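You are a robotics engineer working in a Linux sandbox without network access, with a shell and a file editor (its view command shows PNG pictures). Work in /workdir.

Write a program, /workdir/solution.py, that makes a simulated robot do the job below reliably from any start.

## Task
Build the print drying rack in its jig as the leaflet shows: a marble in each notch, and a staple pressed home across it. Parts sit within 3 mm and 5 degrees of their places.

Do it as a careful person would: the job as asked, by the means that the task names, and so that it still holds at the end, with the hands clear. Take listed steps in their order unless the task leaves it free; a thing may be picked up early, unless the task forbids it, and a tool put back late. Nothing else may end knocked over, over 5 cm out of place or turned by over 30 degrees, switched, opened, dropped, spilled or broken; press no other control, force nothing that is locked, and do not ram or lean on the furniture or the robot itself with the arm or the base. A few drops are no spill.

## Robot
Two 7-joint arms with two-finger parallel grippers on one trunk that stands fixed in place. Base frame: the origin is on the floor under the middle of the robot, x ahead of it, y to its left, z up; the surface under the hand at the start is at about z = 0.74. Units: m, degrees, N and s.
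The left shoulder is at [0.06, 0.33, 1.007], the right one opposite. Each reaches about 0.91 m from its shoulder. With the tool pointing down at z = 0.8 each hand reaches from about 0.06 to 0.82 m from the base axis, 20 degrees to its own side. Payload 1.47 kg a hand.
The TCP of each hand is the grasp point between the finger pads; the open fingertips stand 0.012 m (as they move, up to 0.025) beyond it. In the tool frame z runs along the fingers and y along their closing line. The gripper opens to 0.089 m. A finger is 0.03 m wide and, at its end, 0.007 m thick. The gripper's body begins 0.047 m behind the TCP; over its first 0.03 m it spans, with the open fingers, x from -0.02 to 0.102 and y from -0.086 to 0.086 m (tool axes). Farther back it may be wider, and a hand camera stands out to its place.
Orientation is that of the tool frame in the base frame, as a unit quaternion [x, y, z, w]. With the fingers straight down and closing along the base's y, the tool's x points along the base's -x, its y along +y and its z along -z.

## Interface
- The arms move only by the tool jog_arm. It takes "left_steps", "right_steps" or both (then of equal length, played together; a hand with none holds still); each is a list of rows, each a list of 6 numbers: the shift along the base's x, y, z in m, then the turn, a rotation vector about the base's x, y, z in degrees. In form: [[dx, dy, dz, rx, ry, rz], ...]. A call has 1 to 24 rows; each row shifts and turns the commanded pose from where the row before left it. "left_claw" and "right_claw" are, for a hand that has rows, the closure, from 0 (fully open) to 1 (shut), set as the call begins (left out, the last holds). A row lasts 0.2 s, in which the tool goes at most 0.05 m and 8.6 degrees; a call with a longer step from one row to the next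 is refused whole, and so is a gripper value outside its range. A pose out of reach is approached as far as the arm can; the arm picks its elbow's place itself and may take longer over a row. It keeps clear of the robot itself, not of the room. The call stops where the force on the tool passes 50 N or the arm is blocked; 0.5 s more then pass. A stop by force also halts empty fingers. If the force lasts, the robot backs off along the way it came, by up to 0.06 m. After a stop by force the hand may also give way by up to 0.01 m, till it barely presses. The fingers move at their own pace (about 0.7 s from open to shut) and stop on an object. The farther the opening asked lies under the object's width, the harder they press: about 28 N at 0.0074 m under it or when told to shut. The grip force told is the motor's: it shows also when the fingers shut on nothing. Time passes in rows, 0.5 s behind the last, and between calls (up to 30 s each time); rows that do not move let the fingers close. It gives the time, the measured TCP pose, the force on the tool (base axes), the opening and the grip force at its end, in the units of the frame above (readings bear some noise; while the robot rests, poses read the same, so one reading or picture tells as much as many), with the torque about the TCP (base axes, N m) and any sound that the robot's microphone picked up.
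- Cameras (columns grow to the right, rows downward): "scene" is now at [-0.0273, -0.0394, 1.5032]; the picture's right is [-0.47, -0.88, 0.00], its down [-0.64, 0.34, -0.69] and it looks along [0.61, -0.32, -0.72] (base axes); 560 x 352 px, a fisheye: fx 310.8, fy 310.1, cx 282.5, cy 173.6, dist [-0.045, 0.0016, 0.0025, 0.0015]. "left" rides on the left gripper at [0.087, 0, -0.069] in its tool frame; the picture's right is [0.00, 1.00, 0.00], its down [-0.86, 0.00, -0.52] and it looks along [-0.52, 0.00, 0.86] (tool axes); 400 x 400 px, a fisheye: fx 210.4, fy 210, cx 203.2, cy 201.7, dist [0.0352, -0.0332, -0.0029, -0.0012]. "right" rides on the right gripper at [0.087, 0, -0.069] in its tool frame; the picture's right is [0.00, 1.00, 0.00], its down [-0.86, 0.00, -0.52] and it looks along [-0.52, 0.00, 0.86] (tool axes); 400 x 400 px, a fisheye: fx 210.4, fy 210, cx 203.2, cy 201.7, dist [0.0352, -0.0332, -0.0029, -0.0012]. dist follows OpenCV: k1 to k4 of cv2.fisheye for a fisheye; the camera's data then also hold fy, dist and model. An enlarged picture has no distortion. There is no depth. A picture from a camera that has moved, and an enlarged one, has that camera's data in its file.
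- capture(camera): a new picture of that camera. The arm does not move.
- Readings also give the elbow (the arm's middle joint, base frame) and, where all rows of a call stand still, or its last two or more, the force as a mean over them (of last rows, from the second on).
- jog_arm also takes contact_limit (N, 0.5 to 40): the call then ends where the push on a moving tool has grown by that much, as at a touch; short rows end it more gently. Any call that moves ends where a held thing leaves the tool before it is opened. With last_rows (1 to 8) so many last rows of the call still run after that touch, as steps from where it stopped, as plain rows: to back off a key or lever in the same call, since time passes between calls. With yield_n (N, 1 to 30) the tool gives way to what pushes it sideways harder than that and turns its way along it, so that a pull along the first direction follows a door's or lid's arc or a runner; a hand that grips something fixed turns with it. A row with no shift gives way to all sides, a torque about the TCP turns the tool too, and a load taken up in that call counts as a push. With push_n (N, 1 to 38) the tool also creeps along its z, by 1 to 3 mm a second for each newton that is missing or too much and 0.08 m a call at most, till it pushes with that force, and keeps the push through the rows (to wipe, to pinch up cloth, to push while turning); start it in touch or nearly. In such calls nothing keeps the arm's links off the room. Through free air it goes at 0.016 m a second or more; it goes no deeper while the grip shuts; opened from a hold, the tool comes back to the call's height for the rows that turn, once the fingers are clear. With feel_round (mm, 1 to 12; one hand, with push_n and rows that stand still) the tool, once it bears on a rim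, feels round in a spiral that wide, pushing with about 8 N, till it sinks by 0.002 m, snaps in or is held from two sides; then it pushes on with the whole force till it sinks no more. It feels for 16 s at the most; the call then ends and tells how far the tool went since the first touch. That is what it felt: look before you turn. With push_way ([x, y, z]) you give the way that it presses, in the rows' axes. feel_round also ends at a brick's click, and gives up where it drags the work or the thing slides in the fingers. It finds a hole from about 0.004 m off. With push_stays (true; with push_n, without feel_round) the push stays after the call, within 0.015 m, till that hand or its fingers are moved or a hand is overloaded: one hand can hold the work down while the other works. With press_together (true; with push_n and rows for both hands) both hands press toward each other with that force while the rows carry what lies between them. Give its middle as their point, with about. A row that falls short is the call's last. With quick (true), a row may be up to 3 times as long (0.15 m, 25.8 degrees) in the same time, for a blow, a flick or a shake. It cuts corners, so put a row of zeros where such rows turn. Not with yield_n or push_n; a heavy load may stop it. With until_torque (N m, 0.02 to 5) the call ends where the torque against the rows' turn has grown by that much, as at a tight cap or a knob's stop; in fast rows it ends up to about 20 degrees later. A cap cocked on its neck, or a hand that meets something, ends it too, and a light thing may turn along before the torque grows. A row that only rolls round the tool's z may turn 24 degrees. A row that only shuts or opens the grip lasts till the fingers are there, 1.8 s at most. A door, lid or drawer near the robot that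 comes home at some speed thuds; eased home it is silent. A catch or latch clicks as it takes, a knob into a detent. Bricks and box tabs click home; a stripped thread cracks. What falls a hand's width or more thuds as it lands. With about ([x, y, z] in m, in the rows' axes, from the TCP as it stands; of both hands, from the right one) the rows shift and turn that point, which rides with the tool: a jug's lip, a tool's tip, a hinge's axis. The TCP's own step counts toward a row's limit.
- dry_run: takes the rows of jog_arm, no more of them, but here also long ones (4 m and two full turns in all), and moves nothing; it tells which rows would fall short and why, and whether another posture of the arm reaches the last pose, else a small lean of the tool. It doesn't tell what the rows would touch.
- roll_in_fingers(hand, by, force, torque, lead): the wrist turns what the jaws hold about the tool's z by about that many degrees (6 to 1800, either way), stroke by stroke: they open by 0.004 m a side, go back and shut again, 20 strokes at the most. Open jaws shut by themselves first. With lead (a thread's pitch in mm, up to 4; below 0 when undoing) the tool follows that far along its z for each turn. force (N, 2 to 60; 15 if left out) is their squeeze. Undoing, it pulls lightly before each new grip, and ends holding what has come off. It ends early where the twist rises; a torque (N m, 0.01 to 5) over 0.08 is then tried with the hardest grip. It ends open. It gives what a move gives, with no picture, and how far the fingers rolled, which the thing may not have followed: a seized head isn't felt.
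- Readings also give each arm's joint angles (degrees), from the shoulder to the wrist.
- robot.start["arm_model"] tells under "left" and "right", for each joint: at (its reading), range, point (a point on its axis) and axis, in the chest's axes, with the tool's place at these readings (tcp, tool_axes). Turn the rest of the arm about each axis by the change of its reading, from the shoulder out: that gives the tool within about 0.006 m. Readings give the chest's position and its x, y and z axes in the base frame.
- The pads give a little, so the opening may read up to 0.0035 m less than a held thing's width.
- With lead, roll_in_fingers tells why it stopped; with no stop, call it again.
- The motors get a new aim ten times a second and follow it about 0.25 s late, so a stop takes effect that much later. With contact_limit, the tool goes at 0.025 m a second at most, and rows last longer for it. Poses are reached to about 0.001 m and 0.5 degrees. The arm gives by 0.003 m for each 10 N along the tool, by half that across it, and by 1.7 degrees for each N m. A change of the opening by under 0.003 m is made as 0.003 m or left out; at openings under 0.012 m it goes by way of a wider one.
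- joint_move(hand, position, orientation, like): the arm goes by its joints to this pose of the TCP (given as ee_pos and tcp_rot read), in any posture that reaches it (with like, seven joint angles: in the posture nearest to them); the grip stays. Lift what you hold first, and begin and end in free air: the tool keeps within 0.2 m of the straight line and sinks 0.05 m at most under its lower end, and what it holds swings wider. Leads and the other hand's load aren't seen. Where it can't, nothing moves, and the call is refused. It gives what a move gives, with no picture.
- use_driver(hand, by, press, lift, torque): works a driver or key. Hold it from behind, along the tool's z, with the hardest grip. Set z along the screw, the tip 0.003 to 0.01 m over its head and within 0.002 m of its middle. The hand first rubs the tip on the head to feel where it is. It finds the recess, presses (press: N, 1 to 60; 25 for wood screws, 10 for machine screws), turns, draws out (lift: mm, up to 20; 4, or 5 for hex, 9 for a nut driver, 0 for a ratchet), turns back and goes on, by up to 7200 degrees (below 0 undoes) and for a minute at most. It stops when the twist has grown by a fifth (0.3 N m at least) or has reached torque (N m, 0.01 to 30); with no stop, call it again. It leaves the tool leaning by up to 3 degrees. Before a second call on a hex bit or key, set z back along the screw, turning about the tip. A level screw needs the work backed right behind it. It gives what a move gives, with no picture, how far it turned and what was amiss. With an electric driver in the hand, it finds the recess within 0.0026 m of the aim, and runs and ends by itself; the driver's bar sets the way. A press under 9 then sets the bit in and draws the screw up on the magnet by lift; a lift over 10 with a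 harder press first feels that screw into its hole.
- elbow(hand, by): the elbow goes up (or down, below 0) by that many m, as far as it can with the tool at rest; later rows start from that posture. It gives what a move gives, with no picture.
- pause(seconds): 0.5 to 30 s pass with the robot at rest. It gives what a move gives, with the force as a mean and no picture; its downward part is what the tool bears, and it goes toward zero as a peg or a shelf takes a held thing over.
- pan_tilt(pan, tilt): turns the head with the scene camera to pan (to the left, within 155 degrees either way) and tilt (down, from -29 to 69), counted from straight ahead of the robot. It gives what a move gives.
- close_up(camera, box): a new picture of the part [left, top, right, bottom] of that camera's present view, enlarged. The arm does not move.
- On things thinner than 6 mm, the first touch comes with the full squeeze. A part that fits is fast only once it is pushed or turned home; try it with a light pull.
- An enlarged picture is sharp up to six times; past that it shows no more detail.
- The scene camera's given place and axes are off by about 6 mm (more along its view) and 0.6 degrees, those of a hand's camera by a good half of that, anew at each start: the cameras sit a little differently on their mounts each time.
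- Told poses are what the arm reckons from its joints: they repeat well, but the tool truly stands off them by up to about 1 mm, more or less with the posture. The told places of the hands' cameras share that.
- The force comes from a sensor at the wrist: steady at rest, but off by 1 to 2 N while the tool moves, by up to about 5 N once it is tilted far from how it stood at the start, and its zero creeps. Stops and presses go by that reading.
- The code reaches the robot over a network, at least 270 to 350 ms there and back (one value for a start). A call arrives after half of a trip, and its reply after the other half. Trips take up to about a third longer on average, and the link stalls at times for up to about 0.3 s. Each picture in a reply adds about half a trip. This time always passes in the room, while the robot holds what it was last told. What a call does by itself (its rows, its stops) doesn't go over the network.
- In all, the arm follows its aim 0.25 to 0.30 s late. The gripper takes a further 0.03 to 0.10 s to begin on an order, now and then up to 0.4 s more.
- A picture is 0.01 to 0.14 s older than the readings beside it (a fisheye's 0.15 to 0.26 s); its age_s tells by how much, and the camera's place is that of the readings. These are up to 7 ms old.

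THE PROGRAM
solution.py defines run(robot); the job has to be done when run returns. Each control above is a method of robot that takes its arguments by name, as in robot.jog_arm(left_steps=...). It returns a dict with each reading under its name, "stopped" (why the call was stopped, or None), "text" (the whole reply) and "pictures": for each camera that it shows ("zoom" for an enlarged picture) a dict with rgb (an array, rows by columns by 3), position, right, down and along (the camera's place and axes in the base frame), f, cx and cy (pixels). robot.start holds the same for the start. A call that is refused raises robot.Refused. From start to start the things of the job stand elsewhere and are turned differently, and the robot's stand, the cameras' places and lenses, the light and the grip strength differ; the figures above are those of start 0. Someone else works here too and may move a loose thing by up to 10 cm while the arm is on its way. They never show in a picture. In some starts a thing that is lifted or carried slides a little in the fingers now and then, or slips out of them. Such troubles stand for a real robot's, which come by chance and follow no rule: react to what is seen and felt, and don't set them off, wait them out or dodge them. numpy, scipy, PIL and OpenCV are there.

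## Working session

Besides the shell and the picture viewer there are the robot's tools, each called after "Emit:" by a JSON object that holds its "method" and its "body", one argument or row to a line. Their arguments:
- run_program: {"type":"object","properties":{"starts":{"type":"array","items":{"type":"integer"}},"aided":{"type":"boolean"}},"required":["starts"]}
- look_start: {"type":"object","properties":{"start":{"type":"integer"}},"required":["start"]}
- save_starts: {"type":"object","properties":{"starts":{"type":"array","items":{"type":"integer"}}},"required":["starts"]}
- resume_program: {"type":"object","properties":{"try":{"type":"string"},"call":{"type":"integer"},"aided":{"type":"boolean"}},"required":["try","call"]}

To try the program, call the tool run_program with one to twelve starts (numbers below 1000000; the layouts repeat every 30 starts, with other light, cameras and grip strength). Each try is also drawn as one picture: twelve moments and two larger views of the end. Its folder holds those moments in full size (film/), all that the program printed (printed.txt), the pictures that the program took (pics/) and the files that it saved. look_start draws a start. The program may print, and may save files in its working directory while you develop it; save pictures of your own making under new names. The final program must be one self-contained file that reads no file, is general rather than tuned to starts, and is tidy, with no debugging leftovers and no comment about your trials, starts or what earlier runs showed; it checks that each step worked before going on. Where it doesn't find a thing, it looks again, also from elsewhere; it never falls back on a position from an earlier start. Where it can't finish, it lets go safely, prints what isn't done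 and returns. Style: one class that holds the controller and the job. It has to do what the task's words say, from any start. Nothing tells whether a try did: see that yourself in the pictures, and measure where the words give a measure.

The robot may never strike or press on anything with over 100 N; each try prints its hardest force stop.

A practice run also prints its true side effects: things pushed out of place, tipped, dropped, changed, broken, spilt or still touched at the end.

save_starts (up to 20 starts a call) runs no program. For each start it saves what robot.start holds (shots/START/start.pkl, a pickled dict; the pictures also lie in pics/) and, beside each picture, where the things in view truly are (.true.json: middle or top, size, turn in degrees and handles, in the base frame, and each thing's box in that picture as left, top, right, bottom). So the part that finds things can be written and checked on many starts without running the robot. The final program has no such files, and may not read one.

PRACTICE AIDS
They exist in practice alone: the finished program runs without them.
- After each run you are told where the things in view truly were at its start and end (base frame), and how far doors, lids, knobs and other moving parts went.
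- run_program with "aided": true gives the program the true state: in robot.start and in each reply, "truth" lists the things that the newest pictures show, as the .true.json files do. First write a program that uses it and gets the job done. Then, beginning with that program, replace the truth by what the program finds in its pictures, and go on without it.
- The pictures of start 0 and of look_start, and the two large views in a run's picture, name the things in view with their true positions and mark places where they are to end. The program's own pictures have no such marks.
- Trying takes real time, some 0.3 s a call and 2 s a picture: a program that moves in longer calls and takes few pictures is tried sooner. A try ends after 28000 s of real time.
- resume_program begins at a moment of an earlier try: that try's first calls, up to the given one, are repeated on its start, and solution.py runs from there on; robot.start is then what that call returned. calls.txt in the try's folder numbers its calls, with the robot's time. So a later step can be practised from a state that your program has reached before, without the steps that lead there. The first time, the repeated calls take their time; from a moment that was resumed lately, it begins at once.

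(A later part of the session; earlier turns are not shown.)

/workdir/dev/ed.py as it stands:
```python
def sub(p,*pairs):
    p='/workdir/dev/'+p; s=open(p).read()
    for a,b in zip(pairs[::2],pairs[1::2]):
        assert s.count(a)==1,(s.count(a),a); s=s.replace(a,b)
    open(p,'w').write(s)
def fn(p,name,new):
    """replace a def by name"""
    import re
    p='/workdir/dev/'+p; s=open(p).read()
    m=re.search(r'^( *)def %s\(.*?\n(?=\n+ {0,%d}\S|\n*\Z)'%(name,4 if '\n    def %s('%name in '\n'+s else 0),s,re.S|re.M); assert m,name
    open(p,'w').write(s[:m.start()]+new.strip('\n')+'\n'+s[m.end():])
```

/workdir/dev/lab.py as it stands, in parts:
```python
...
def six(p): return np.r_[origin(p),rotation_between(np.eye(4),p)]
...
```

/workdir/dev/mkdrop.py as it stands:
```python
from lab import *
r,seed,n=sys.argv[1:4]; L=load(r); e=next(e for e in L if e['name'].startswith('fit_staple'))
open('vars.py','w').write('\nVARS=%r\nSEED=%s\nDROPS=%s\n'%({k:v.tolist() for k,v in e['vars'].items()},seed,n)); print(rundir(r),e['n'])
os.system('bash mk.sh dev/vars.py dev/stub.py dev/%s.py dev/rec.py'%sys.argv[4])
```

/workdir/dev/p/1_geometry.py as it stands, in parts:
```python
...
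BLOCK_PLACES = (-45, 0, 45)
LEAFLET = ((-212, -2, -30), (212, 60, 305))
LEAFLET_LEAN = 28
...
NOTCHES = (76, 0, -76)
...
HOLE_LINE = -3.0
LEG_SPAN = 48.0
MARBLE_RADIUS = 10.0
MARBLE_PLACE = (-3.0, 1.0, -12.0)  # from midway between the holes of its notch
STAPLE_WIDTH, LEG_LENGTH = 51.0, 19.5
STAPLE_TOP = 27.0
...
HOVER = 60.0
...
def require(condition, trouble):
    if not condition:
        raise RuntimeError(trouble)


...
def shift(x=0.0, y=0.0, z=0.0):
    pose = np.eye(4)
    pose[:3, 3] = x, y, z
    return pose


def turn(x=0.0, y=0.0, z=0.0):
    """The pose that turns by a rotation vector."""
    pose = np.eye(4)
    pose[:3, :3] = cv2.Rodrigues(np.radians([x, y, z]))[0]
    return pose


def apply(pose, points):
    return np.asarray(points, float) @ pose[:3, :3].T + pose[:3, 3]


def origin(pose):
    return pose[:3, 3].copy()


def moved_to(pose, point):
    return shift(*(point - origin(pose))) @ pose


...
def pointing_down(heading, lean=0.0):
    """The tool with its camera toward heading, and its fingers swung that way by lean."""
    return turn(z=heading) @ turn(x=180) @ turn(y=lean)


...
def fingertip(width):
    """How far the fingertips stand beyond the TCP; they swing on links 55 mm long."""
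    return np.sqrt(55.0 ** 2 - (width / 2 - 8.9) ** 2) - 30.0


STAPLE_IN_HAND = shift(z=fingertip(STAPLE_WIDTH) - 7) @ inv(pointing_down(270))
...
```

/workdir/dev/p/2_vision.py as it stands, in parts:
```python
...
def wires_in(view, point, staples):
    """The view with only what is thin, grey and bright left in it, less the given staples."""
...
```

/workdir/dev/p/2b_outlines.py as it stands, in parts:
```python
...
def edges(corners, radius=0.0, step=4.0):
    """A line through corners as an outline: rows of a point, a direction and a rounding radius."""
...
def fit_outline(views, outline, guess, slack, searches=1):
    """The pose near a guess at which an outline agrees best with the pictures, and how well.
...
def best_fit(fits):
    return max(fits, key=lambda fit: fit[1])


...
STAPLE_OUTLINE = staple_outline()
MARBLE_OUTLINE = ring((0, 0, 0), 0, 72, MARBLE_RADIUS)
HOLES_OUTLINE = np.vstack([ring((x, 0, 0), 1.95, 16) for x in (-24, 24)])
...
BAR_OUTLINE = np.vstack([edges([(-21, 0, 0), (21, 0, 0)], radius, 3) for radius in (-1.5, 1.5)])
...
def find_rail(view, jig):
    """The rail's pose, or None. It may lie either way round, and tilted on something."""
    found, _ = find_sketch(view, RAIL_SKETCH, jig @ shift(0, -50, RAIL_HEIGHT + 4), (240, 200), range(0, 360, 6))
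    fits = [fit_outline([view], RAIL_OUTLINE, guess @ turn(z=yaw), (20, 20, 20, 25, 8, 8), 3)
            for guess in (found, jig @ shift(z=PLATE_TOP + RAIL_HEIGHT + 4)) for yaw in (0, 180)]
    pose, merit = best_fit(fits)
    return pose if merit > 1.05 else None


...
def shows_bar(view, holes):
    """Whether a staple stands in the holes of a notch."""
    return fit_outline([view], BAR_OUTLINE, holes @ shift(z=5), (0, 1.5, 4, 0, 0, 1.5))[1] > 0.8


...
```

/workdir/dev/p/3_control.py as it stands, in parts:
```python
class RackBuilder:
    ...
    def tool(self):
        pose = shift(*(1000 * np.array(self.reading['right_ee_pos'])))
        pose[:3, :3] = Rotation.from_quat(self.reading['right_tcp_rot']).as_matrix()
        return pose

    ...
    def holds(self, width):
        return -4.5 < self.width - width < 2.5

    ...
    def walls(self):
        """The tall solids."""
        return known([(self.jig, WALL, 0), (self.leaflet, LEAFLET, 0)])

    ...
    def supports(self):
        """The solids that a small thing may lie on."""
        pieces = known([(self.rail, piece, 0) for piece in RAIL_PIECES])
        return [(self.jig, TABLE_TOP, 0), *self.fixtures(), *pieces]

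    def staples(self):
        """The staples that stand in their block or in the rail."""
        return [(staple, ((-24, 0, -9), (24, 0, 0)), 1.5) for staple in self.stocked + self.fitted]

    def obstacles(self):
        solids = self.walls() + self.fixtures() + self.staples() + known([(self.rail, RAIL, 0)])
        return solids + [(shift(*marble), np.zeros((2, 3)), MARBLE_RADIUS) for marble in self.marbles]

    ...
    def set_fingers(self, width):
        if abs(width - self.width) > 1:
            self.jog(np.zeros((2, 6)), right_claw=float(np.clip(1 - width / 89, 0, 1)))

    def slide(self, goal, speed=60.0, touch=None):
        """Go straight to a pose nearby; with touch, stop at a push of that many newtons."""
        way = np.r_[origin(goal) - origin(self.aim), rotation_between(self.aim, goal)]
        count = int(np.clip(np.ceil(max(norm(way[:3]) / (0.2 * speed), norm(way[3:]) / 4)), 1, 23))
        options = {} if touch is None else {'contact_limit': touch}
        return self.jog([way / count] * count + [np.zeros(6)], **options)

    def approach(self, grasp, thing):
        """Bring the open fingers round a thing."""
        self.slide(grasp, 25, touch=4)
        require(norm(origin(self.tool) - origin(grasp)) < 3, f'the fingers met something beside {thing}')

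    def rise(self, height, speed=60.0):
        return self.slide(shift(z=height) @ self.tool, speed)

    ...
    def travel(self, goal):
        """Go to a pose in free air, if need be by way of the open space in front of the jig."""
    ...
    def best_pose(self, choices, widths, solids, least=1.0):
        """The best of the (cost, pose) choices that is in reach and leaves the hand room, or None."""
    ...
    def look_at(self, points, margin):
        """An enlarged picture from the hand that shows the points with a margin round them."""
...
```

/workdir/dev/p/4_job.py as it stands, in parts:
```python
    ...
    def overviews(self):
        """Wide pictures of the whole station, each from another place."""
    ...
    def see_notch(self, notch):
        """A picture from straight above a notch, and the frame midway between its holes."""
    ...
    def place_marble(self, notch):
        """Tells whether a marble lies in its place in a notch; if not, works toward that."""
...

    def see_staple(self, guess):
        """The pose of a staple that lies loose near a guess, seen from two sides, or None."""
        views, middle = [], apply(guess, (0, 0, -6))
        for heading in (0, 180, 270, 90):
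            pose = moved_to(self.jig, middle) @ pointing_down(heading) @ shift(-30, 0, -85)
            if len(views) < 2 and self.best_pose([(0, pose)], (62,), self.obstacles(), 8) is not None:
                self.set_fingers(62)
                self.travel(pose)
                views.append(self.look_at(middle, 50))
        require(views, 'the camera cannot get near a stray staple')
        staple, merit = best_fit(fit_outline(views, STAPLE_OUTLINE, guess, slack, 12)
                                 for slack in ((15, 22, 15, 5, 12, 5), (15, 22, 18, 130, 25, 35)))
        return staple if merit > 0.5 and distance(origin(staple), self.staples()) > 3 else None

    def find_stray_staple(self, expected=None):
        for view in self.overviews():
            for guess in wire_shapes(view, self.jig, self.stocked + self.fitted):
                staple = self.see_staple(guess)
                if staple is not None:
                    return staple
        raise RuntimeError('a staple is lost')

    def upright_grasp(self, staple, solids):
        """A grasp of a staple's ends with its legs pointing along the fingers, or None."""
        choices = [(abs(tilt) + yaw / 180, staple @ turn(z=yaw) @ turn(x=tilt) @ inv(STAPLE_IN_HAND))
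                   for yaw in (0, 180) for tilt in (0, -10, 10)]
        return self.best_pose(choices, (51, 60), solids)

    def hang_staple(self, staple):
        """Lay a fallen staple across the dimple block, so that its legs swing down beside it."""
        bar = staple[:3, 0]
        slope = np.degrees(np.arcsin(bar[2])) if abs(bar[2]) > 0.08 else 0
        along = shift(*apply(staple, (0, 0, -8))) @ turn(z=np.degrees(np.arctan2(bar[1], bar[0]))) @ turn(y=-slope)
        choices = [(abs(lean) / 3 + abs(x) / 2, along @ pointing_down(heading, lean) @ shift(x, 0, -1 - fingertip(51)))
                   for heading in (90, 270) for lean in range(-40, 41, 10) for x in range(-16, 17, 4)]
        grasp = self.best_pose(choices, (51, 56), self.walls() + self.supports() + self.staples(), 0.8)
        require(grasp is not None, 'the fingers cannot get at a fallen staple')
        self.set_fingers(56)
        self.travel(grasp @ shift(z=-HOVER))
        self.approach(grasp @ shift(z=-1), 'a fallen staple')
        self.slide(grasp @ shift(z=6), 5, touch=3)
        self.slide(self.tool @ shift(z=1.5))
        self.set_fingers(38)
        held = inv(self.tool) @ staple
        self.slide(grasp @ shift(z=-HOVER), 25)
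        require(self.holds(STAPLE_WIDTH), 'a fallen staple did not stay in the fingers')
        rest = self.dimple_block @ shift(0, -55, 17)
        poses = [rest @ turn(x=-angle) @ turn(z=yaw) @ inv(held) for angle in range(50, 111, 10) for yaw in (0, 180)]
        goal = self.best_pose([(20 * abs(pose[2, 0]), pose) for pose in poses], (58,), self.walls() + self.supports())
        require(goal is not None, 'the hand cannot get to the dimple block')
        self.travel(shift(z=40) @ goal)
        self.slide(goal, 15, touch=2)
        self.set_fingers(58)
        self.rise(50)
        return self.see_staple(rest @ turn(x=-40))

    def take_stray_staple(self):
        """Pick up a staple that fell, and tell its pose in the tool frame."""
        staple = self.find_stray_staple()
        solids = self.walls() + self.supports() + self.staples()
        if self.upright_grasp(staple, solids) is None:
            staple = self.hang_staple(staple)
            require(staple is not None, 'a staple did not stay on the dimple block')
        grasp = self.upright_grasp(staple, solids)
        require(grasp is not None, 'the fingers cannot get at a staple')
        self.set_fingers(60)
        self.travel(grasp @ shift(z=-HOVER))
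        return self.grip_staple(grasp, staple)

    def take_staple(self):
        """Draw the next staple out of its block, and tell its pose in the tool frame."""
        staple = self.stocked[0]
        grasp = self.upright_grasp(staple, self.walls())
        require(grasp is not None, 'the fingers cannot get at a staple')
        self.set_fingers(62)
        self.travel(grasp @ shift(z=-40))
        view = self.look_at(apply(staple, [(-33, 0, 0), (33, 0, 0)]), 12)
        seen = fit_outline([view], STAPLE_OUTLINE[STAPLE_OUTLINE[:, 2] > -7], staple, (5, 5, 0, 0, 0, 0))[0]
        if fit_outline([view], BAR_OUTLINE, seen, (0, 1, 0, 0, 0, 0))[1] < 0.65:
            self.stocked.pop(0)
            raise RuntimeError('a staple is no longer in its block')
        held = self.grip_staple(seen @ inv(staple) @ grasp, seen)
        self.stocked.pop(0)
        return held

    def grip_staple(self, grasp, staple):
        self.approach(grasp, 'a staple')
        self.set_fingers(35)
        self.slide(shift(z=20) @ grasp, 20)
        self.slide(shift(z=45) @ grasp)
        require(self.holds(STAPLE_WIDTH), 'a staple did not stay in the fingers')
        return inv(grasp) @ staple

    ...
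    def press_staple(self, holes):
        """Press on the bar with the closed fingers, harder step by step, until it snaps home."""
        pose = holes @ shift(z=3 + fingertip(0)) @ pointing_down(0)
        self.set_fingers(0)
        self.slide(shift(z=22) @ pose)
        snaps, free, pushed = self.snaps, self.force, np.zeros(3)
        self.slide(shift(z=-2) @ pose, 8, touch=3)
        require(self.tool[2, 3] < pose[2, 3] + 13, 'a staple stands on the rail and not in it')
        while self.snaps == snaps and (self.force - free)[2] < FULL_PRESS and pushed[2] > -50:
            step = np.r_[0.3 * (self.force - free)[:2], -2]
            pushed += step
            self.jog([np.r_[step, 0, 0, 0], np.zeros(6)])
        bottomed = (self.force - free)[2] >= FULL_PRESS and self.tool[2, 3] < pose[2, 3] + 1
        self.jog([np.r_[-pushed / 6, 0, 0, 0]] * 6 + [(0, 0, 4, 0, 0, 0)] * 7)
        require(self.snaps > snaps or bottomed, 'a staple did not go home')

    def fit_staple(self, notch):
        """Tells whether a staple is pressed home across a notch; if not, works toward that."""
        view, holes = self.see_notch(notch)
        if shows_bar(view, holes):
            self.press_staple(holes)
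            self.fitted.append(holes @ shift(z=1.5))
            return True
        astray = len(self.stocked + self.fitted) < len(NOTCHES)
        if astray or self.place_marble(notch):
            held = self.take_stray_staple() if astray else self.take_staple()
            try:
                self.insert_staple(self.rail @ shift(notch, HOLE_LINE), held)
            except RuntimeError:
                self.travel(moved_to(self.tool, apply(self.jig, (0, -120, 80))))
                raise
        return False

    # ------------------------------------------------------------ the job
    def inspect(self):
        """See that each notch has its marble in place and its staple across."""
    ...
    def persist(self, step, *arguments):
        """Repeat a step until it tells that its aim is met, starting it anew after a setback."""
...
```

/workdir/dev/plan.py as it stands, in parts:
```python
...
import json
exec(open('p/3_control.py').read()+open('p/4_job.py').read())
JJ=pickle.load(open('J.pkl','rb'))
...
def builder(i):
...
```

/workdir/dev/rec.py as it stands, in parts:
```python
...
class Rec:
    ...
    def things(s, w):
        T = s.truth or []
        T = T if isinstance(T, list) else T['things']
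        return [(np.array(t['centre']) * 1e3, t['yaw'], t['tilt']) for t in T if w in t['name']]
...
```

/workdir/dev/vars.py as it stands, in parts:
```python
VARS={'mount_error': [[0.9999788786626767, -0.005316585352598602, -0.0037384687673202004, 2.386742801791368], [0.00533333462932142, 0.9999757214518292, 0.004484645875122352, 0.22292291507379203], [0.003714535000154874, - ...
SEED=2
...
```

View /workdir/dev/c.png

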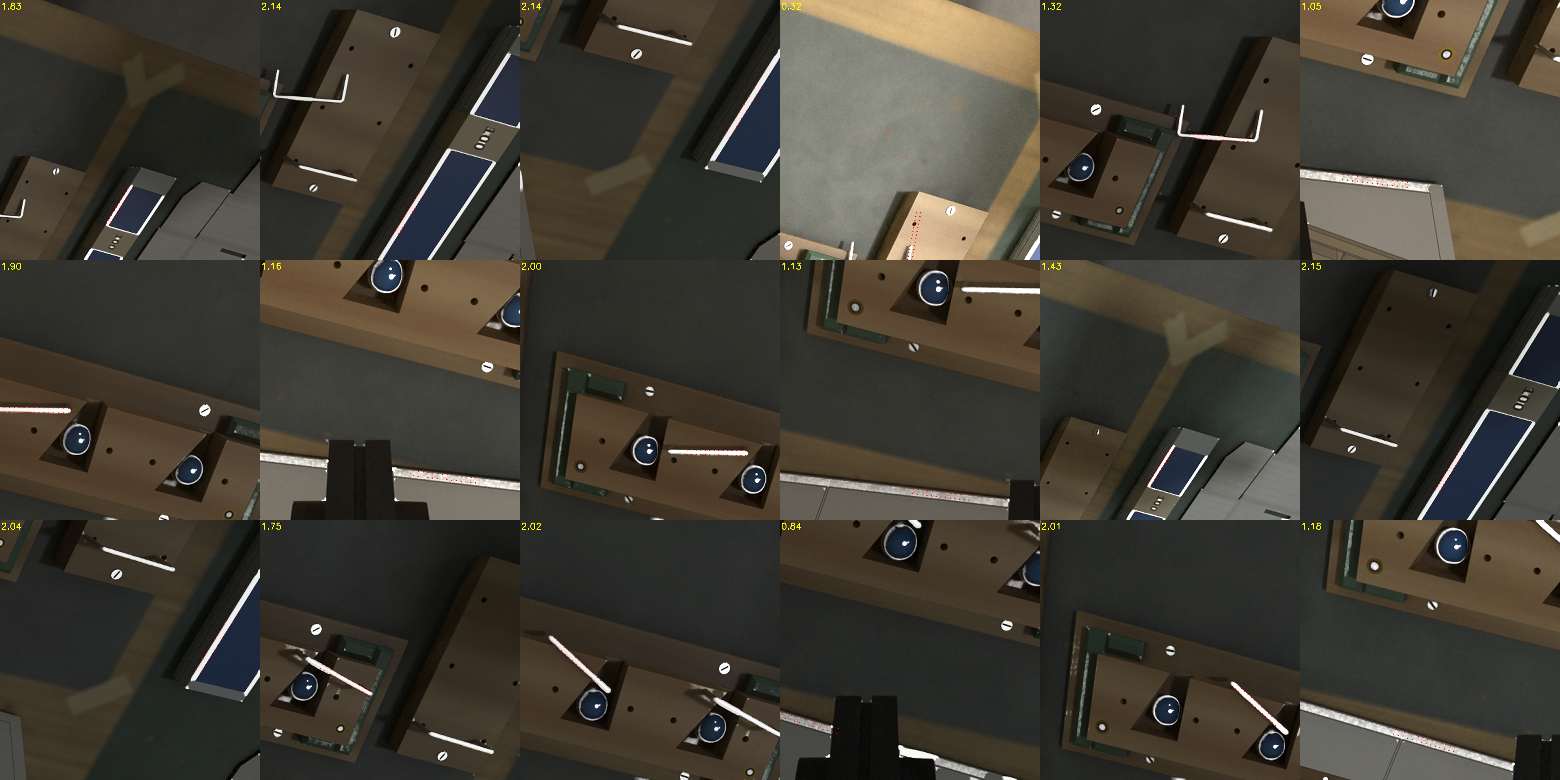

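```bash
cd /workdir/dev; cat > /tmp/e.py <<'EOF'
import sys; sys.path.insert(0,'/workdir/dev')
from ed import *
J='p/4_job.py'; C='p/3_control.py'; O='p/2b_outlines.py'; G='p/1_geometry.py'
fn(J,'see_staple','''
    def see_staple(self, guess):
        """The pose of a loose staple whose bar is near a guess, seen from both sides, or None."""
        views = []
        self.set_fingers(70)
        for side in (90, 270):
            choices = [(abs(yaw) / 20, guess @ pointing_down(side + yaw) @ shift(-20, 0, -80))
                       for yaw in range(-80, 81, 20)]
            pose = self.best_pose(choices, (70,), self.obstacles(), 8)
            if pose is None:
                return None
            self.travel(pose)
            views.append(self.look_at(origin(guess), 60))
        wires = [wires_in(view, origin(guess), self.stocked + self.fitted) for view in views]
        bar, merit = fit_outline(wires, BAR_OUTLINE, guess, (25, 25, 30, 0, 35, 20), 24)
        return fit_outline(views, WIRE_OUTLINE, bar, (12, 1, 1, 160, 3, 3), 24)[0] if merit > 0.8 else None
''')
fn(J,'find_stray_staple','''
    def find_stray_staple(self):
        """Search the mat piece by piece for a staple that fell."""
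        for _ in self.overviews():
            for y, x in product((15, -85, -185), (0, -100, -200, 100, 200)):
                piece = self.jig @ shift(x, y, 28)
                wires = wires_in(self.look_at(origin(piece), 80), origin(piece), self.stocked + self.fitted)
                bar, merit = fit_outline([wires], BAR_OUTLINE, piece, (50, 50, 0, 0, 0, 120), 12)
                staple = self.see_staple(bar) if merit > 1.15 else None
                if staple is not None:
                    return staple
        raise RuntimeError('a staple is lost')
''')
fn(J,'find_stray_staple','''
    def find_stray_staple(self):
        """Search the mat piece by piece for a staple that fell, and tell its pose."""
        pieces = [self.jig @ shift(x, y, 28) for x in range(-200, 201, 100) for y in (15, -85, -185)]
        for _ in self.overviews():
            bars = []
            for piece in pieces:
                wires = wires_in(self.look_at(origin(piece), 80), origin(piece), self.stocked + self.fitted)
                bars.append(fit_outline([wires], BAR_OUTLINE, piece, (50, 50, 0, 0, 0, 120), 9))
            bar, merit = best_fit(bars)
            staple = self.see_staple(bar) if merit > 0.9 else None
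            if staple is not None:
                return staple
        raise RuntimeError('a staple is lost')
''')
fn(J,'upright_grasp','''
    def upright_grasp(self, staple):
        """A grasp of a staple's ends with its legs pointing along the fingers, or None."""
        choices = [(abs(tilt) + 2 * abs(y) + yaw / 180, staple @ turn(z=yaw) @ turn(x=tilt) @ shift(y=y) @ inv(STAPLE_IN_HAND))
                   for yaw, tilt, y in product((0, 180), (0, -12, 12), (0, -6, 6))]
        return self.best_pose(choices, (51, 60), self.obstacles() + self.supports()) if staple[2, 2] > 0.5 else None

    def any_grasp(self, staple):
        """A grasp of a fallen staple by its ends or across its bar, and the width held."""
        x, y, z = staple[:3, 0]
        along = turn(z=np.degrees(np.arctan2(y, x))) @ turn(y=-np.degrees(np.arcsin(z)) if abs(z) > 0.07 else 0)
        legs = [(staple, ((side, 0, -LEG_LENGTH), (side, 0, 0)), 0) for side in (-24, 24)]
        solids = self.walls() + self.supports() + self.staples() + legs
        for width, headings, points in ((STAPLE_WIDTH, (90, 270), ((0, 0, -8), (0, 0, -2), (0, 0, -16))),
                                        (WIRE_WIDTH, (0, 180), ((0, 0, 0), (-16, 0, 0), (16, 0, 0)))):
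            choices = [(2 * rank + abs(lean) / 3 + abs(off_centre) / 2,
                        moved_to(along, point) @ pointing_down(heading, lean) @ shift(off_centre, 0, -1 - fingertip(width)))
                       for rank, point in enumerate(apply(staple, points))
                       for heading, lean, off_centre in product(headings, range(-40, 41, 10), range(-12, 13, 4))]
            grasp = self.best_pose(choices, (width + 2, width + 6), solids, 0.6)
            if grasp is not None:
                return grasp, width
        raise RuntimeError('the fingers cannot get at a fallen staple')
''')
fn(J,'hang_staple','''
    def hang_staple(self, staple):
        """Lay a fallen staple across the dimple block, so that its legs swing down beside it."""
        grasp, width = self.any_grasp(staple)
        self.set_fingers(width + 6)
        self.travel(grasp @ shift(z=-HOVER))
        self.approach(grasp @ shift(z=-1), 'a fallen staple')
        self.slide(grasp @ shift(z=5), 5, touch=3)
        self.slide(self.tool @ shift(z=1.5))
        held = inv(self.tool) @ staple
        self.set_fingers(width - 13)
        self.slide(grasp @ shift(z=-HOVER), 25)
        require(self.holds(width), 'a fallen staple did not stay in the fingers')
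        rest = self.dimple_block @ shift(0, -25, 16)
        poses = [(lift, rest @ shift(z=lift) @ turn(x=lean) @ turn(z=yaw) @ inv(held))
                 for lift, lean, yaw in product((1, 4, 7, 12), range(15, 136, 10), (0, 180))
                 if lift + 14 > LEG_LENGTH * np.cos(np.radians(lean))]
        choices = [(lift + 40 * pose[2, 2], pose) for lift, pose in poses]
        goal = self.best_pose(choices, (width + 8,), self.walls() + self.supports())
        require(goal is not None, 'the hand cannot get to the dimple block')
        self.travel(shift(z=50) @ goal)
        self.slide(goal, 15, touch=2)
        self.set_fingers(width + 8)
        self.rise(50)
        return self.see_staple(rest)
''')
fn(J,'take_stray_staple','''
    def take_stray_staple(self):
        """Pick up a staple that fell, and tell its pose in the tool frame."""
        staple = self.find_stray_staple()
        if self.upright_grasp(staple) is None:
            staple = self.hang_staple(staple)
            require(staple is not None, 'a staple did not stay on the dimple block')
        return self.grip_staple(self.hover_over_staple(staple), staple)

    def hover_over_staple(self, staple):
        """Bring the open fingers over a staple, and tell the grasp that they are set for."""
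        grasp = self.upright_grasp(staple)
        require(grasp is not None, 'the fingers cannot get at a staple')
        self.set_fingers(60)
        self.travel(grasp @ shift(z=-40))
        return grasp
''')
sub(J,'''        grasp = self.upright_grasp(staple, self.walls())
        require(grasp is not None, 'the fingers cannot get at a staple')
        self.set_fingers(62)
        self.travel(grasp @ shift(z=-40))
''','''        grasp = self.hover_over_staple(staple)
''','''        require(self.tool[2, 3] < pose[2, 3] + 13, 'a staple stands on the rail and not in it')
''','''        if self.tool[2, 3] > pose[2, 3] + 13:
            self.rise(20)
            return False
''','''        require(self.snaps > snaps or bottomed, 'a staple did not go home')
''','''        require(self.snaps > snaps or bottomed, 'a staple did not go home')
        return True
''','''harder step by step, until it snaps home."""''','''harder step by step, until it snaps home.

        Tells False, without pressing, if the staple stands on the rail and not in its holes.
        """''','self.slide(shift(z=22) @ pose)','self.slide(shift(z=24) @ pose)')
fn(J,'fit_staple','''
    def fit_staple(self, notch):
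        """Tells whether a staple is pressed home across a notch; if not, works toward that."""
        view, holes = self.see_notch(notch)
        if shows_bar(view, holes) and self.press_staple(holes):
            self.fitted.append(holes @ shift(z=WIRE_WIDTH / 2))
            return True
        if self.place_marble(notch):
            astray = len(self.stocked + self.fitted) < len(NOTCHES)
            held = self.take_stray_staple() if astray else self.take_staple()
            try:
                self.insert_staple(self.rail @ shift(notch, HOLE_LINE), held)
            except RuntimeError:
                self.travel(moved_to(self.tool, apply(self.jig, OPEN_GROUND)))
                raise
        return False
''')
sub(G,'STAPLE_WIDTH, LEG_LENGTH = 51.0, 19.5','STAPLE_WIDTH, LEG_LENGTH, WIRE_WIDTH = 51.0, 19.5, 3.0','LEAFLET = (','OPEN_GROUND = (0, -120, 90)\nLEAFLET = (','LEG_SPAN = 48.0\n','')
sub(O,'MARBLE_OUTLINE = ','''WIRE_OUTLINE = np.vstack([edges([(-24, 0, -LEG_LENGTH), (-24, 0, 0), (24, 0, 0), (24, 0, -LEG_LENGTH)], radius, 2.5)
                          for radius in (-1.5, 1.5)])
MARBLE_OUTLINE = ''','(20, 20, 20, 25, 8, 8), 3)','(20, 20, 20, 45, 10, 8), 6)')
EOF
python /tmp/e.py; cat > e7.py <<'EOF'

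class Aided(RackBuilder):
    dropped=()
    def see_staple(s,guess):
        st=super().see_staple(guess); T=s.robot.things('staple')
        if T:
            x=min(T,key=lambda t:norm(t[0]-origin(guess)))
            print('SEEN true',apply(inv(s.jig),x[0]),x[1:],'est',None if st is None else (apply(st,(0,0,-9))-x[0],np.degrees(np.arccos(st[2,2])).round()))
        return st
    def insert_staple(s,holes,held):
        if len(s.fitted) in s.dropped: return super().insert_staple(holes,held)
        s.dropped+=(len(s.fitted),); rng=s.rng; f=np.clip(rng.uniform(-0.1,1.2),0,1)
        p=(1-f)*origin(s.tool)+f*origin(holes@shift(z=LEG_LENGTH+20)@inv(held)); lean=rng.choice([0,25,-20])
        s.travel(moved_to(s.jig,p+(0,0,5))@pointing_down(270+rng.uniform(-10,10),lean)); s.set_fingers(62); s.set_fingers(35); print('DROP',f,lean)
        require(0,'dropped')
    def build(s):
        for k,v in VARS.items(): setattr(s,k,np.array(v))
        s.marbles=[]; s.rng=np.random.default_rng(SEED); s.set_fingers(62)
        s.stocked=[s.staple_block@shift(0,y,STAPLE_TOP-1.5) for y in BLOCK_PLACES]
        for n in NOTCHES: s.persist(s.fit_staple,n)
        s.inspect(); print('SETBACK ok')
EOF
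cat > t27.py <<'EOF'
from plan import *
done=set()
for i in range(30):
    if tuple(JJ[i]) in done: continue
    done.add(tuple(JJ[i])); b=builder(i); b.rail=b.jig@shift(z=35); b.marbles=[]; s=str(JJ[i])
    b.stocked=[b.staple_block@shift(0,y,STAPLE_TOP-1.5) for y in BLOCK_PLACES]
    for st in [b.dimple_block@shift(0,-25,15.5)@turn(x=a) for a in (43,-43)]+b.stocked:
        g=b.upright_grasp(st); s+=' '+str(None if g is None else six(inv(st)@g@STAPLE_IN_HAND)[[1,3,4,5]].round().astype(int))
    print(s)
EOF
python t27.py; python mkdrop.py 24/83 1 3 e7
```

```text
[ 585. -205.] [  6   0 -19 179] [-6  0  0  0] None None None
[ 585. -255.] None [-6  0  0  0] None None None
[ 685. -205.] [  6   0   0 180] None None None None
[ 535. -205.] [  6   0 -19 179] [-6  0  0  0] None None None
[ 635. -305.] [  6   0   0 180] None None None None
[ 635. -255.] [  6   0   0 180] [-6 12  0  0] None None None
[ 435. -205.] None [-6  0  0  0] None None None
[ 635. -205.] [  6   0   0 180] [-6 12  0  0] None None None
[ 535. -305.] [  6   0   0 180] [-6  0  0  0] None None None
/workdir/runs/024_start83 112
```

Emit:
{"method": "resume_program", "body": {
  "try": "024_start83",
  "call": 113,
  "aided": true
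}}

```text
start 83: the program ran to its end; ended at 225 s after 18 calls; force stops 0; side effects: none; picture: runs/028_start83/film.png
truly, at the start (base frame, m): notched rail middle [0.489, -0.238, 0.753], turned -95.0 degrees; blue marble middle [0.618, -0.495, 0.75], turned 142.0 degrees; blue marble middle [0.529, -0.505, 0.75], turned -42.0 degrees; blue marble middle [0.384, -0.205, 0.75], turned -174.0 degrees; wire staple middle [0.5, -0.055, 0.757], turned -90.0 degrees; wire staple middle [0.545, -0.055, 0.757], turned -90.0 degrees; wire staple middle [0.59, -0.055, 0.757], turned -90.0 degrees; blue bundle middle [0.565, 0.055, 0.748], turned 0.0 degrees; white sample box right front ear middle [0.478, 0.137, 0.741], turned to -0.0 degrees (shut 90.0, open 0.0); white sample box right side middle [0.565, 0.137, 0.741], turned to 0.0 degrees (shut 90.0, open 0.0); white sample box right back ear middle [0.653, 0.137, 0.741], turned to 0.0 degrees (shut 90.0, open 0.0); white sample box right lid wing middle [0.739, 0.149, 0.741], turned to 0.0 degrees (shut 90.0, open 0.0); white sample box front wall middle [0.477, 0.29, 0.741], turned to -0.0 degrees (shut 90.0, open 0.0); white sample box wall top middle [0.447, 0.29, 0.741], turned to -0.0 degrees (shut 90.0, open 0.0); white sample box middle [0.565, 0.29, 0.741], turned -90.0 degrees; white sample box inner wall middle [0.418, 0.29, 0.741], turned to -0.0 degrees (shut 90.0, open 0.0)
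truly, at the end (base frame, m): notched rail middle [0.586, -0.255, 0.762], turned -90.0 degrees; blue marble middle [0.584, -0.177, 0.763], turned -37.0 degrees; blue marble middle [0.584, -0.252, 0.763], turned 124.0 degrees; blue marble middle [0.583, -0.328, 0.763], turned -174.0 degrees; wire staple middle [0.5, -0.055, 0.757], turned -90.0 degrees; wire staple middle [0.545, -0.055, 0.757], turned -90.0 degrees; wire staple middle [0.59, -0.055, 0.757], turned -90.0 degrees; drying rack leaflet middle [0.818, -0.293, 0.873], turned -82.0 degrees; blue bundle middle [0.565, 0.055, 0.748], turned 0.0 degrees; white sample box inner wall middle [0.418, 0.29, 0.741], turned to -0.0 degrees (shut 90.0, open 0.0); white sample box wall top middle [0.447, 0.29, 0.741], turned to -0.0 degrees (shut 90.0, open 0.0); white sample box front wall middle [0.477, 0.29, 0.741], turned to -0.0 degrees (shut 90.0, open 0.0); white sample box right front ear middle [0.478, 0.137, 0.741], turned to -0.0 degrees (shut 90.0, open 0.0); white sample box middle [0.565, 0.29, 0.741], turned -90.0 degrees; white sample box left front ear middle [0.478, 0.443, 0.741], turned to -0.0 degrees (shut 90.0, open 0.0); white sample box right side middle [0.565, 0.137, 0.741], turned to 0.0 degrees (shut 90.0, open 0.0)
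truly, parts that move: white sample box right front ear turns from 90 (shut) to 0 (open) degrees: -0 at the start, -0 to -0 on the way, -0 at the end; white sample box right side turns from 90 (shut) to 0 (open) degrees: 0 at the start, 0 to 0 on the way, 0 at the end; white sample box right back ear turns from 90 (shut) to 0 (open) degrees: 0 at the start, 0 to 0 on the way, 0 at the end; white sample box right lid wing turns from 90 (shut) to 0 (open) degrees: 0 at the start, 0 to 0 on the way, 0 at the end; white sample box front wall turns from 90 (shut) to 0 (open) degrees: -0 at the start, -0 to -0 on the way, -0 at the end; white sample box wall top turns from 90 (shut) to 0 (open) degrees: -0 at the start, -0 to -0 on the way, -0 at the end; white sample box inner wall turns from 90 (shut) to 0 (open) degrees: -0 at the start, -0 to -0 on the way, -0 at the end; white sample box left front ear turns from 90 (shut) to 0 (open) degrees: -0 at the start, -0 to -0 on the way, -0 at the end
16;216.1;the fingers cannot get at a staple;the fingers cannot get at a staple;the fingers cannot get at a staple;the fingers cannot get at a staple;the fingers cannot get at a staple;the fingers cannot get at a staple;the fingers cannot get at a staple;e RuntimeError(trouble);rror: the fingers cannot get at a staple
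```

```bash
cd /workdir/dev; cat > /tmp/e.py <<'EOF'
import sys; sys.path.insert(0,'/workdir/dev')
from ed import *
J='p/4_job.py'; C='p/3_control.py'; O='p/2b_outlines.py'; G='p/1_geometry.py'
sub(J,"return self.best_pose(choices, (51, 60), self.obstacles() + self.supports()) if staple[2, 2] > 0.5 else None",
"return self.best_pose(choices, (51, 60), self.beside(staple)) if staple[2, 2] > 0.5 else None",
"        solids = self.walls() + self.supports() + self.staples() + legs\n","",
"(width + 2, width + 6), solids, 0.6)","(width + 2, width + 6), self.beside(staple) + legs, 0.6)",
"    def upright_grasp(",'''    def beside(self, staple):
        """The solids other than a staple itself."""
        return [solid for solid in self.walls() + self.supports() + self.staples() if solid[0] is not staple]

    def upright_grasp(''',
'''        poses = [(lift, rest @ shift(z=lift) @ turn(x=lean) @ turn(z=yaw) @ inv(held))
                 for lift, lean, yaw in product((1, 4, 7, 12), range(15, 136, 10), (0, 180))
''','''        sides = [side for side in (-1, 1) if self.upright_grasp(rest @ turn(x=45 * side)) is not None]
        poses = [(lift, rest @ shift(z=lift) @ turn(x=side * lean) @ turn(z=yaw) @ inv(held))
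                 for lift, side, lean, yaw in product((1, 4, 7, 12), sides, range(15, 136, 10), (0, 180))
''',"(width + 8,), self.walls() + self.supports())","(width + 8,), self.beside(staple))")
EOF
python /tmp/e.py; python t27.py | cut -c1-120 | head -3; python mkdrop.py 24/83 1 3 e7; cat > dl.sh <<'EOF'
grep -h "^DROP\|^SEEN\|SETBACK\|FIT see_staple\|hang_staple.*STOP\|hang_staple>set_fingers\|FIT aim_staple 144\|snap\|Error" /workdir/runs/$1_*/log.txt | sed 's/array//g; s/np.float64//g; s/  */ /g; s/fit_staple>take_stray_staple>//; s/ at \[.*//; s/STOP.*/STOP/' | cut -c1-130
EOF
```

```text
[ 585. -205.] [  6   0 -19 179] [-6  0  0  0] None None None
[ 585. -255.] None [-6  0  0  0] None None None
[ 685. -205.] [  6   0   0 180] None None None None
/workdir/runs/024_start83 112
```

Emit:
{"method": "resume_program", "body": {
  "try": "024_start83",
  "call": 113,
  "aided": true
}}

```text
start 83: the program ran to its end; ended at 226 s after 18 calls; force stops 0; side effects: none; picture: runs/029_start83/film.png
truly, at the start (base frame, m): notched rail middle [0.489, -0.238, 0.753], turned -95.0 degrees; blue marble middle [0.618, -0.495, 0.75], turned 142.0 degrees; blue marble middle [0.529, -0.505, 0.75], turned -42.0 degrees; blue marble middle [0.384, -0.205, 0.75], turned -174.0 degrees; wire staple middle [0.5, -0.055, 0.757], turned -90.0 degrees; wire staple middle [0.545, -0.055, 0.757], turned -90.0 degrees; wire staple middle [0.59, -0.055, 0.757], turned -90.0 degrees; blue bundle middle [0.565, 0.055, 0.748], turned 0.0 degrees; white sample box right front ear middle [0.478, 0.137, 0.741], turned to -0.0 degrees (shut 90.0, open 0.0); white sample box right side middle [0.565, 0.137, 0.741], turned to 0.0 degrees (shut 90.0,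 open 0.0); white sample box right back ear middle [0.653, 0.137, 0.741], turned to 0.0 degrees (shut 90.0, open 0.0); white sample box right lid wing middle [0.739, 0.149, 0.741], turned to 0.0 degrees (shut 90.0, open 0.0); white sample box front wall middle [0.477, 0.29, 0.741], turned to -0.0 degrees (shut 90.0, open 0.0); white sample box wall top middle [0.447, 0.29, 0.741], turned to -0.0 degrees (shut 90.0, open 0.0); white sample box middle [0.565, 0.29, 0.741], turned -90.0 degrees; white sample box inner wall middle [0.418, 0.29, 0.741], turned to -0.0 degrees (shut 90.0, open 0.0)
truly, at the end (base frame, m): notched rail middle [0.586, -0.255, 0.762], turned -90.0 degrees; blue marble middle [0.584, -0.177, 0.763], turned -37.0 degrees; blue marble middle [0.584, -0.252, 0.763], turned 124.0 degrees; blue marble middle [0.583, -0.328, 0.763], turned -174.0 degrees; wire staple middle [0.5, -0.055, 0.757], turned -90.0 degrees; wire staple middle [0.545, -0.055, 0.757], turned -90.0 degrees; wire staple middle [0.59, -0.055, 0.757], turned -90.0 degrees; drying rack leaflet middle [0.818, -0.293, 0.873], turned -82.0 degrees; blue bundle middle [0.565, 0.055, 0.748], turned 0.0 degrees; white sample box inner wall middle [0.418, 0.29, 0.741], turned to -0.0 degrees (shut 90.0, open 0.0); white sample box wall top middle [0.447, 0.29, 0.741], turned to -0.0 degrees (shut 90.0, open 0.0); white sample box front wall middle [0.477, 0.29, 0.741], turned to -0.0 degrees (shut 90.0, open 0.0); white sample box right front ear middle [0.478, 0.137, 0.741], turned to -0.0 degrees (shut 90.0, open 0.0); white sample box middle [0.565, 0.29, 0.741], turned -90.0 degrees; white sample box left front ear middle [0.478, 0.443, 0.741], turned to -0.0 degrees (shut 90.0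, open 0.0); white sample box right side middle [0.565, 0.137, 0.741], turned to 0.0 degrees (shut 90.0, open 0.0)
truly, parts that move: white sample box right front ear turns from 90 (shut) to 0 (open) degrees: -0 at the start, -0 to -0 on the way, -0 at the end; white sample box right side turns from 90 (shut) to 0 (open) degrees: 0 at the start, 0 to 0 on the way, 0 at the end; white sample box right back ear turns from 90 (shut) to 0 (open) degrees: 0 at the start, 0 to 0 on the way, 0 at the end; white sample box right lid wing turns from 90 (shut) to 0 (open) degrees: 0 at the start, 0 to 0 on the way, 0 at the end; white sample box front wall turns from 90 (shut) to 0 (open) degrees: -0 at the start, -0 to -0 on the way, -0 at the end; white sample box wall top turns from 90 (shut) to 0 (open) degrees: -0 at the start, -0 to -0 on the way, -0 at the end; white sample box inner wall turns from 90 (shut) to 0 (open) degrees: -0 at the start, -0 to -0 on the way, -0 at the end; white sample box left front ear turns from 90 (shut) to 0 (open) degrees: -0 at the start, -0 to -0 on the way, -0 at the end
16;216.1;the fingers cannot get at a staple;the fingers cannot get at a staple;the fingers cannot get at a staple;the fingers cannot get at a staple;the fingers cannot get at a staple;the fingers cannot get at a staple;the fingers cannot get at a staple;e RuntimeError(trouble);rror: the fingers cannot get at a staple
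```

```bash
cd /workdir/dev; bash dl.sh 029
```

```text
SETBACK the fingers cannot get at a staple
SETBACK the fingers cannot get at a staple
SETBACK the fingers cannot get at a staple
SETBACK the fingers cannot get at a staple
SETBACK the fingers cannot get at a staple
SETBACK the fingers cannot get at a staple
SETBACK the fingers cannot get at a staple
 raise RuntimeError(trouble)
RuntimeError: the fingers cannot get at a staple
```

```bash
cd /workdir/dev; cat > /tmp/e.py <<'EOF'
import sys; sys.path.insert(0,'/workdir/dev')
from ed import *
J='p/4_job.py'
fn(J,'upright_grasp','''
    def upright_grasp(self, staple, solids):
        """A grasp of a staple's ends with its legs pointing along the fingers, or None."""
        choices = [(abs(tilt) + 2 * abs(y) + 5 * z + yaw / 180,
                    staple @ turn(z=yaw) @ turn(x=tilt) @ shift(0, y, z) @ inv(STAPLE_IN_HAND))
                   for yaw, tilt, y, z in product((0, 180), (0, -12, 12), (0, -6, 6), (0, 3))]
        return self.best_pose(choices, (51, 60), solids) if staple[2, 2] > 0.5 else None
''')
sub(J,"self.upright_grasp(rest @ turn(x=45 * side))","self.upright_grasp(rest @ turn(x=45 * side), solids)",
"(width + 8,), self.beside(staple))","(width + 8,), solids)","self.beside(staple) + legs","solids + legs",
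'''    def beside(self, staple):
        """The solids other than a staple itself."""
        return [solid for solid in self.walls() + self.supports() + self.staples() if solid[0] is not staple]

''','',"def any_grasp(self, staple)","def any_grasp(self, staple, solids)","self.any_grasp(staple)","self.any_grasp(staple, solids)",
"def hang_staple(self, staple)","def hang_staple(self, staple, solids)","self.hang_staple(staple)","self.hang_staple(staple, solids)",
"        if self.upright_grasp(staple) is None:","        solids = self.walls() + self.supports() + self.staples()\n        if self.upright_grasp(staple, solids) is None:",
"self.hover_over_staple(staple), staple","self.hover_over_staple(staple, solids), staple","def hover_over_staple(self, staple)","def hover_over_staple(self, staple, solids)",
"grasp = self.upright_grasp(staple)","grasp = self.upright_grasp(staple, solids)","grasp = self.hover_over_staple(staple)","grasp = self.hover_over_staple(staple, self.walls())")
EOF
python /tmp/e.py; sed -i 's/b.upright_grasp(st)/b.upright_grasp(st,b.walls()+(b.supports() if st[2,2]<.9 else []))/' t27.py; python t27.py | cut -c1-120 | head -3; python mkdrop.py 24/83 1 3 e7
```

```text
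[ 585. -205.] [  6   0 -19 179] [-6  0  0  0] [0 0 0 0] [0 0 0 0] [0 0 0 0]
[ 585. -255.] None [-6  0  0  0] [0 0 0 0] [0 0 0 0] [0 0 0 0]
[ 685. -205.] [  6   0   0 180] None [0 0 0 0] [0 0 0 0] [0 0 0 0]
/workdir/runs/024_start83 112
```

Emit:
{"method": "resume_program", "body": {
  "try": "024_start83",
  "call": 113,
  "aided": true
}}

```text
start 83: the program ran to its end; ended at 466 s after 173 calls; force stops 0; side effects: none; picture: runs/030_start83/film.png
truly, at the start (base frame, m): notched rail middle [0.489, -0.238, 0.753], turned -95.0 degrees; blue marble middle [0.618, -0.495, 0.75], turned 142.0 degrees; blue marble middle [0.529, -0.505, 0.75], turned -42.0 degrees; blue marble middle [0.384, -0.205, 0.75], turned -174.0 degrees; wire staple middle [0.5, -0.055, 0.757], turned -90.0 degrees; wire staple middle [0.545, -0.055, 0.757], turned -90.0 degrees; wire staple middle [0.59, -0.055, 0.757], turned -90.0 degrees; blue bundle middle [0.565, 0.055, 0.748], turned 0.0 degrees; white sample box right front ear middle [0.478, 0.137, 0.741], turned to -0.0 degrees (shut 90.0, open 0.0); white sample box right side middle [0.565, 0.137, 0.741], turned to 0.0 degrees (shut 90.0, open 0.0); white sample box right back ear middle [0.653, 0.137, 0.741], turned to 0.0 degrees (shut 90.0, open 0.0); white sample box right lid wing middle [0.739, 0.149, 0.741], turned to 0.0 degrees (shut 90.0, open 0.0); white sample box front wall middle [0.477, 0.29, 0.741], turned to -0.0 degrees (shut 90.0, open 0.0); white sample box wall top middle [0.447, 0.29, 0.741], turned to -0.0 degrees (shut 90.0, open 0.0); white sample box middle [0.565, 0.29, 0.741], turned -90.0 degrees; white sample box inner wall middle [0.418, 0.29, 0.741], turned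 to -0.0 degrees (shut 90.0, open 0.0)
truly, at the end (base frame, m): notched rail middle [0.586, -0.255, 0.762], turned -90.0 degrees; blue marble middle [0.584, -0.177, 0.763], turned -37.0 degrees; blue marble middle [0.584, -0.252, 0.763], turned 124.0 degrees; wire staple middle [0.49, -0.238, 0.742], turned 7.0 degrees; wire staple middle [0.545, -0.055, 0.757], turned -90.0 degrees; wire staple middle [0.59, -0.055, 0.757], turned -90.0 degrees; blue bundle middle [0.565, 0.055, 0.748], turned 0.0 degrees; white sample box right side middle [0.565, 0.137, 0.741], turned to 0.0 degrees (shut 90.0, open 0.0); white sample box right back ear middle [0.653, 0.137, 0.741], turned to 0.0 degrees (shut 90.0, open 0.0); drying rack leaflet middle [0.818, -0.293, 0.873], turned -82.0 degrees; white sample box right front ear middle [0.478, 0.137, 0.741], turned to -0.0 degrees (shut 90.0, open 0.0); white sample box right lid wing middle [0.739, 0.149, 0.741], turned to 0.0 degrees (shut 90.0, open 0.0); white sample box inner wall middle [0.418, 0.29, 0.741], turned to -0.0 degrees (shut 90.0, open 0.0); white sample box wall top middle [0.447, 0.29, 0.741], turned to -0.0 degrees (shut 90.0, open 0.0); white sample box front wall middle [0.477, 0.29, 0.741], turned to -0.0 degrees (shut 90.0, open 0.0); white sample box middle [0.565, 0.29, 0.741], turned -90.0 degrees
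truly, parts that move: white sample box right front ear turns from 90 (shut) to 0 (open) degrees: -0 at the start, -0 to -0 on the way, -0 at the end; white sample box right side turns from 90 (shut) to 0 (open) degrees: 0 at the start, 0 to 0 on the way, 0 at the end; white sample box right back ear turns from 90 (shut) to 0 (open) degrees: 0 at the start, 0 to 0 on the way, 0 at the end; white sample box right lid wing turns from 90 (shut) to 0 (open) degrees: 0 at the start, 0 to 0 on the way, 0 at the end; white sample box front wall turns from 90 (shut) to 0 (open) degrees: -0 at the start, -0 to -0 on the way, -0 at the end; white sample box wall top turns from 90 (shut) to 0 (open) degrees: -0 at the start, -0 to -0 on the way, -0 at the end; white sample box inner wall turns from 90 (shut) to 0 (open) degrees: -0 at the start, -0 to -0 on the way, -0 at the end; white sample box left front ear turns from 90 (shut) to 0 (open) degrees: -0 at the start, -0 to -0 on the way, -0 at the end
171;465.8;dropped;e RuntimeError('the fingers cannot get at a fallen staple');rror: the fingers cannot get at a fallen staple
```

```bash
cd /workdir/dev; bash dl.sh 030
```

```text
DROP 0.5653681121103338 -20
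SETBACK dropped
 FIT see_staple 28 1.08 [ 21.7 -17.1 -30. ] [-0. -1. -0.4]
 FIT see_staple 72 0.8 [-8.6 0.8 -1. ] [-25.2 -1.4 1. ]
SEEN true [-199.9 3.9 16.1] (-90.0, 0) est (([-13. , -53.8, -27.4]), (25.0))
 FIT see_staple 28 1.09 [-24.7 16.3 -29. ] [ 0. 0.7 -0.3]
 FIT see_staple 72 0.72 [-6.7 0.7 -1. ] [-16.4 -0.7 0.2]
SEEN true [-199.9 3.9 16.1] (-90.0, 0) est (([-27.7, -59.2, -26.7]), (16.0))
 FIT see_staple 28 1.11 [-25. 15.2 -26.2] [ 0. 0.4 -0.1]
 FIT see_staple 72 0.72 [10.8 -0.7 -1. ] [25.4 2.3 0.6]
SEEN true [-199.9 3.9 16.1] (-90.0, 0) est (([-10.8, -55.6, -23.5]), (26.0))
 FIT see_staple 28 1.0 [ 11.2 -16. -28.7] [-0. -0.9 -0.4]
 FIT see_staple 72 0.81 [ 8. -0.8 -0.9] [16.4 0. -0. ]
SEEN true [-199.9 3.9 16.1] (-90.0, 0) est (([-27.9, -59.2, -26.2]), (16.0))
 FIT see_staple 28 1.1 [-23.7 16.2 -29. ] [ 0. 0.5 -0.3]
 FIT see_staple 72 0.78 [-7.7 0.8 -1. ] [-16.1 -0.4 0.1]
SEEN true [-199.9 3.9 16.1] (-90.0, 0) est (([-27.2, -59.1, -26.7]), (16.0))
 FIT see_staple 28 1.12 [-20.9 16.2 -28.9] [-0. -0.1 -0.3]
 FIT see_staple 72 0.83 [-0.7 0.8 -1. ] [25.3 -0.3 0.1]
SEEN true [-199.9 3.9 16.1] (-90.0, 0) est (([-19.9, -52.8, -26.2]), (25.0))
 raise RuntimeError('the fingers cannot get at a fallen staple')
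RuntimeError: the fingers cannot get at a fallen staple
```

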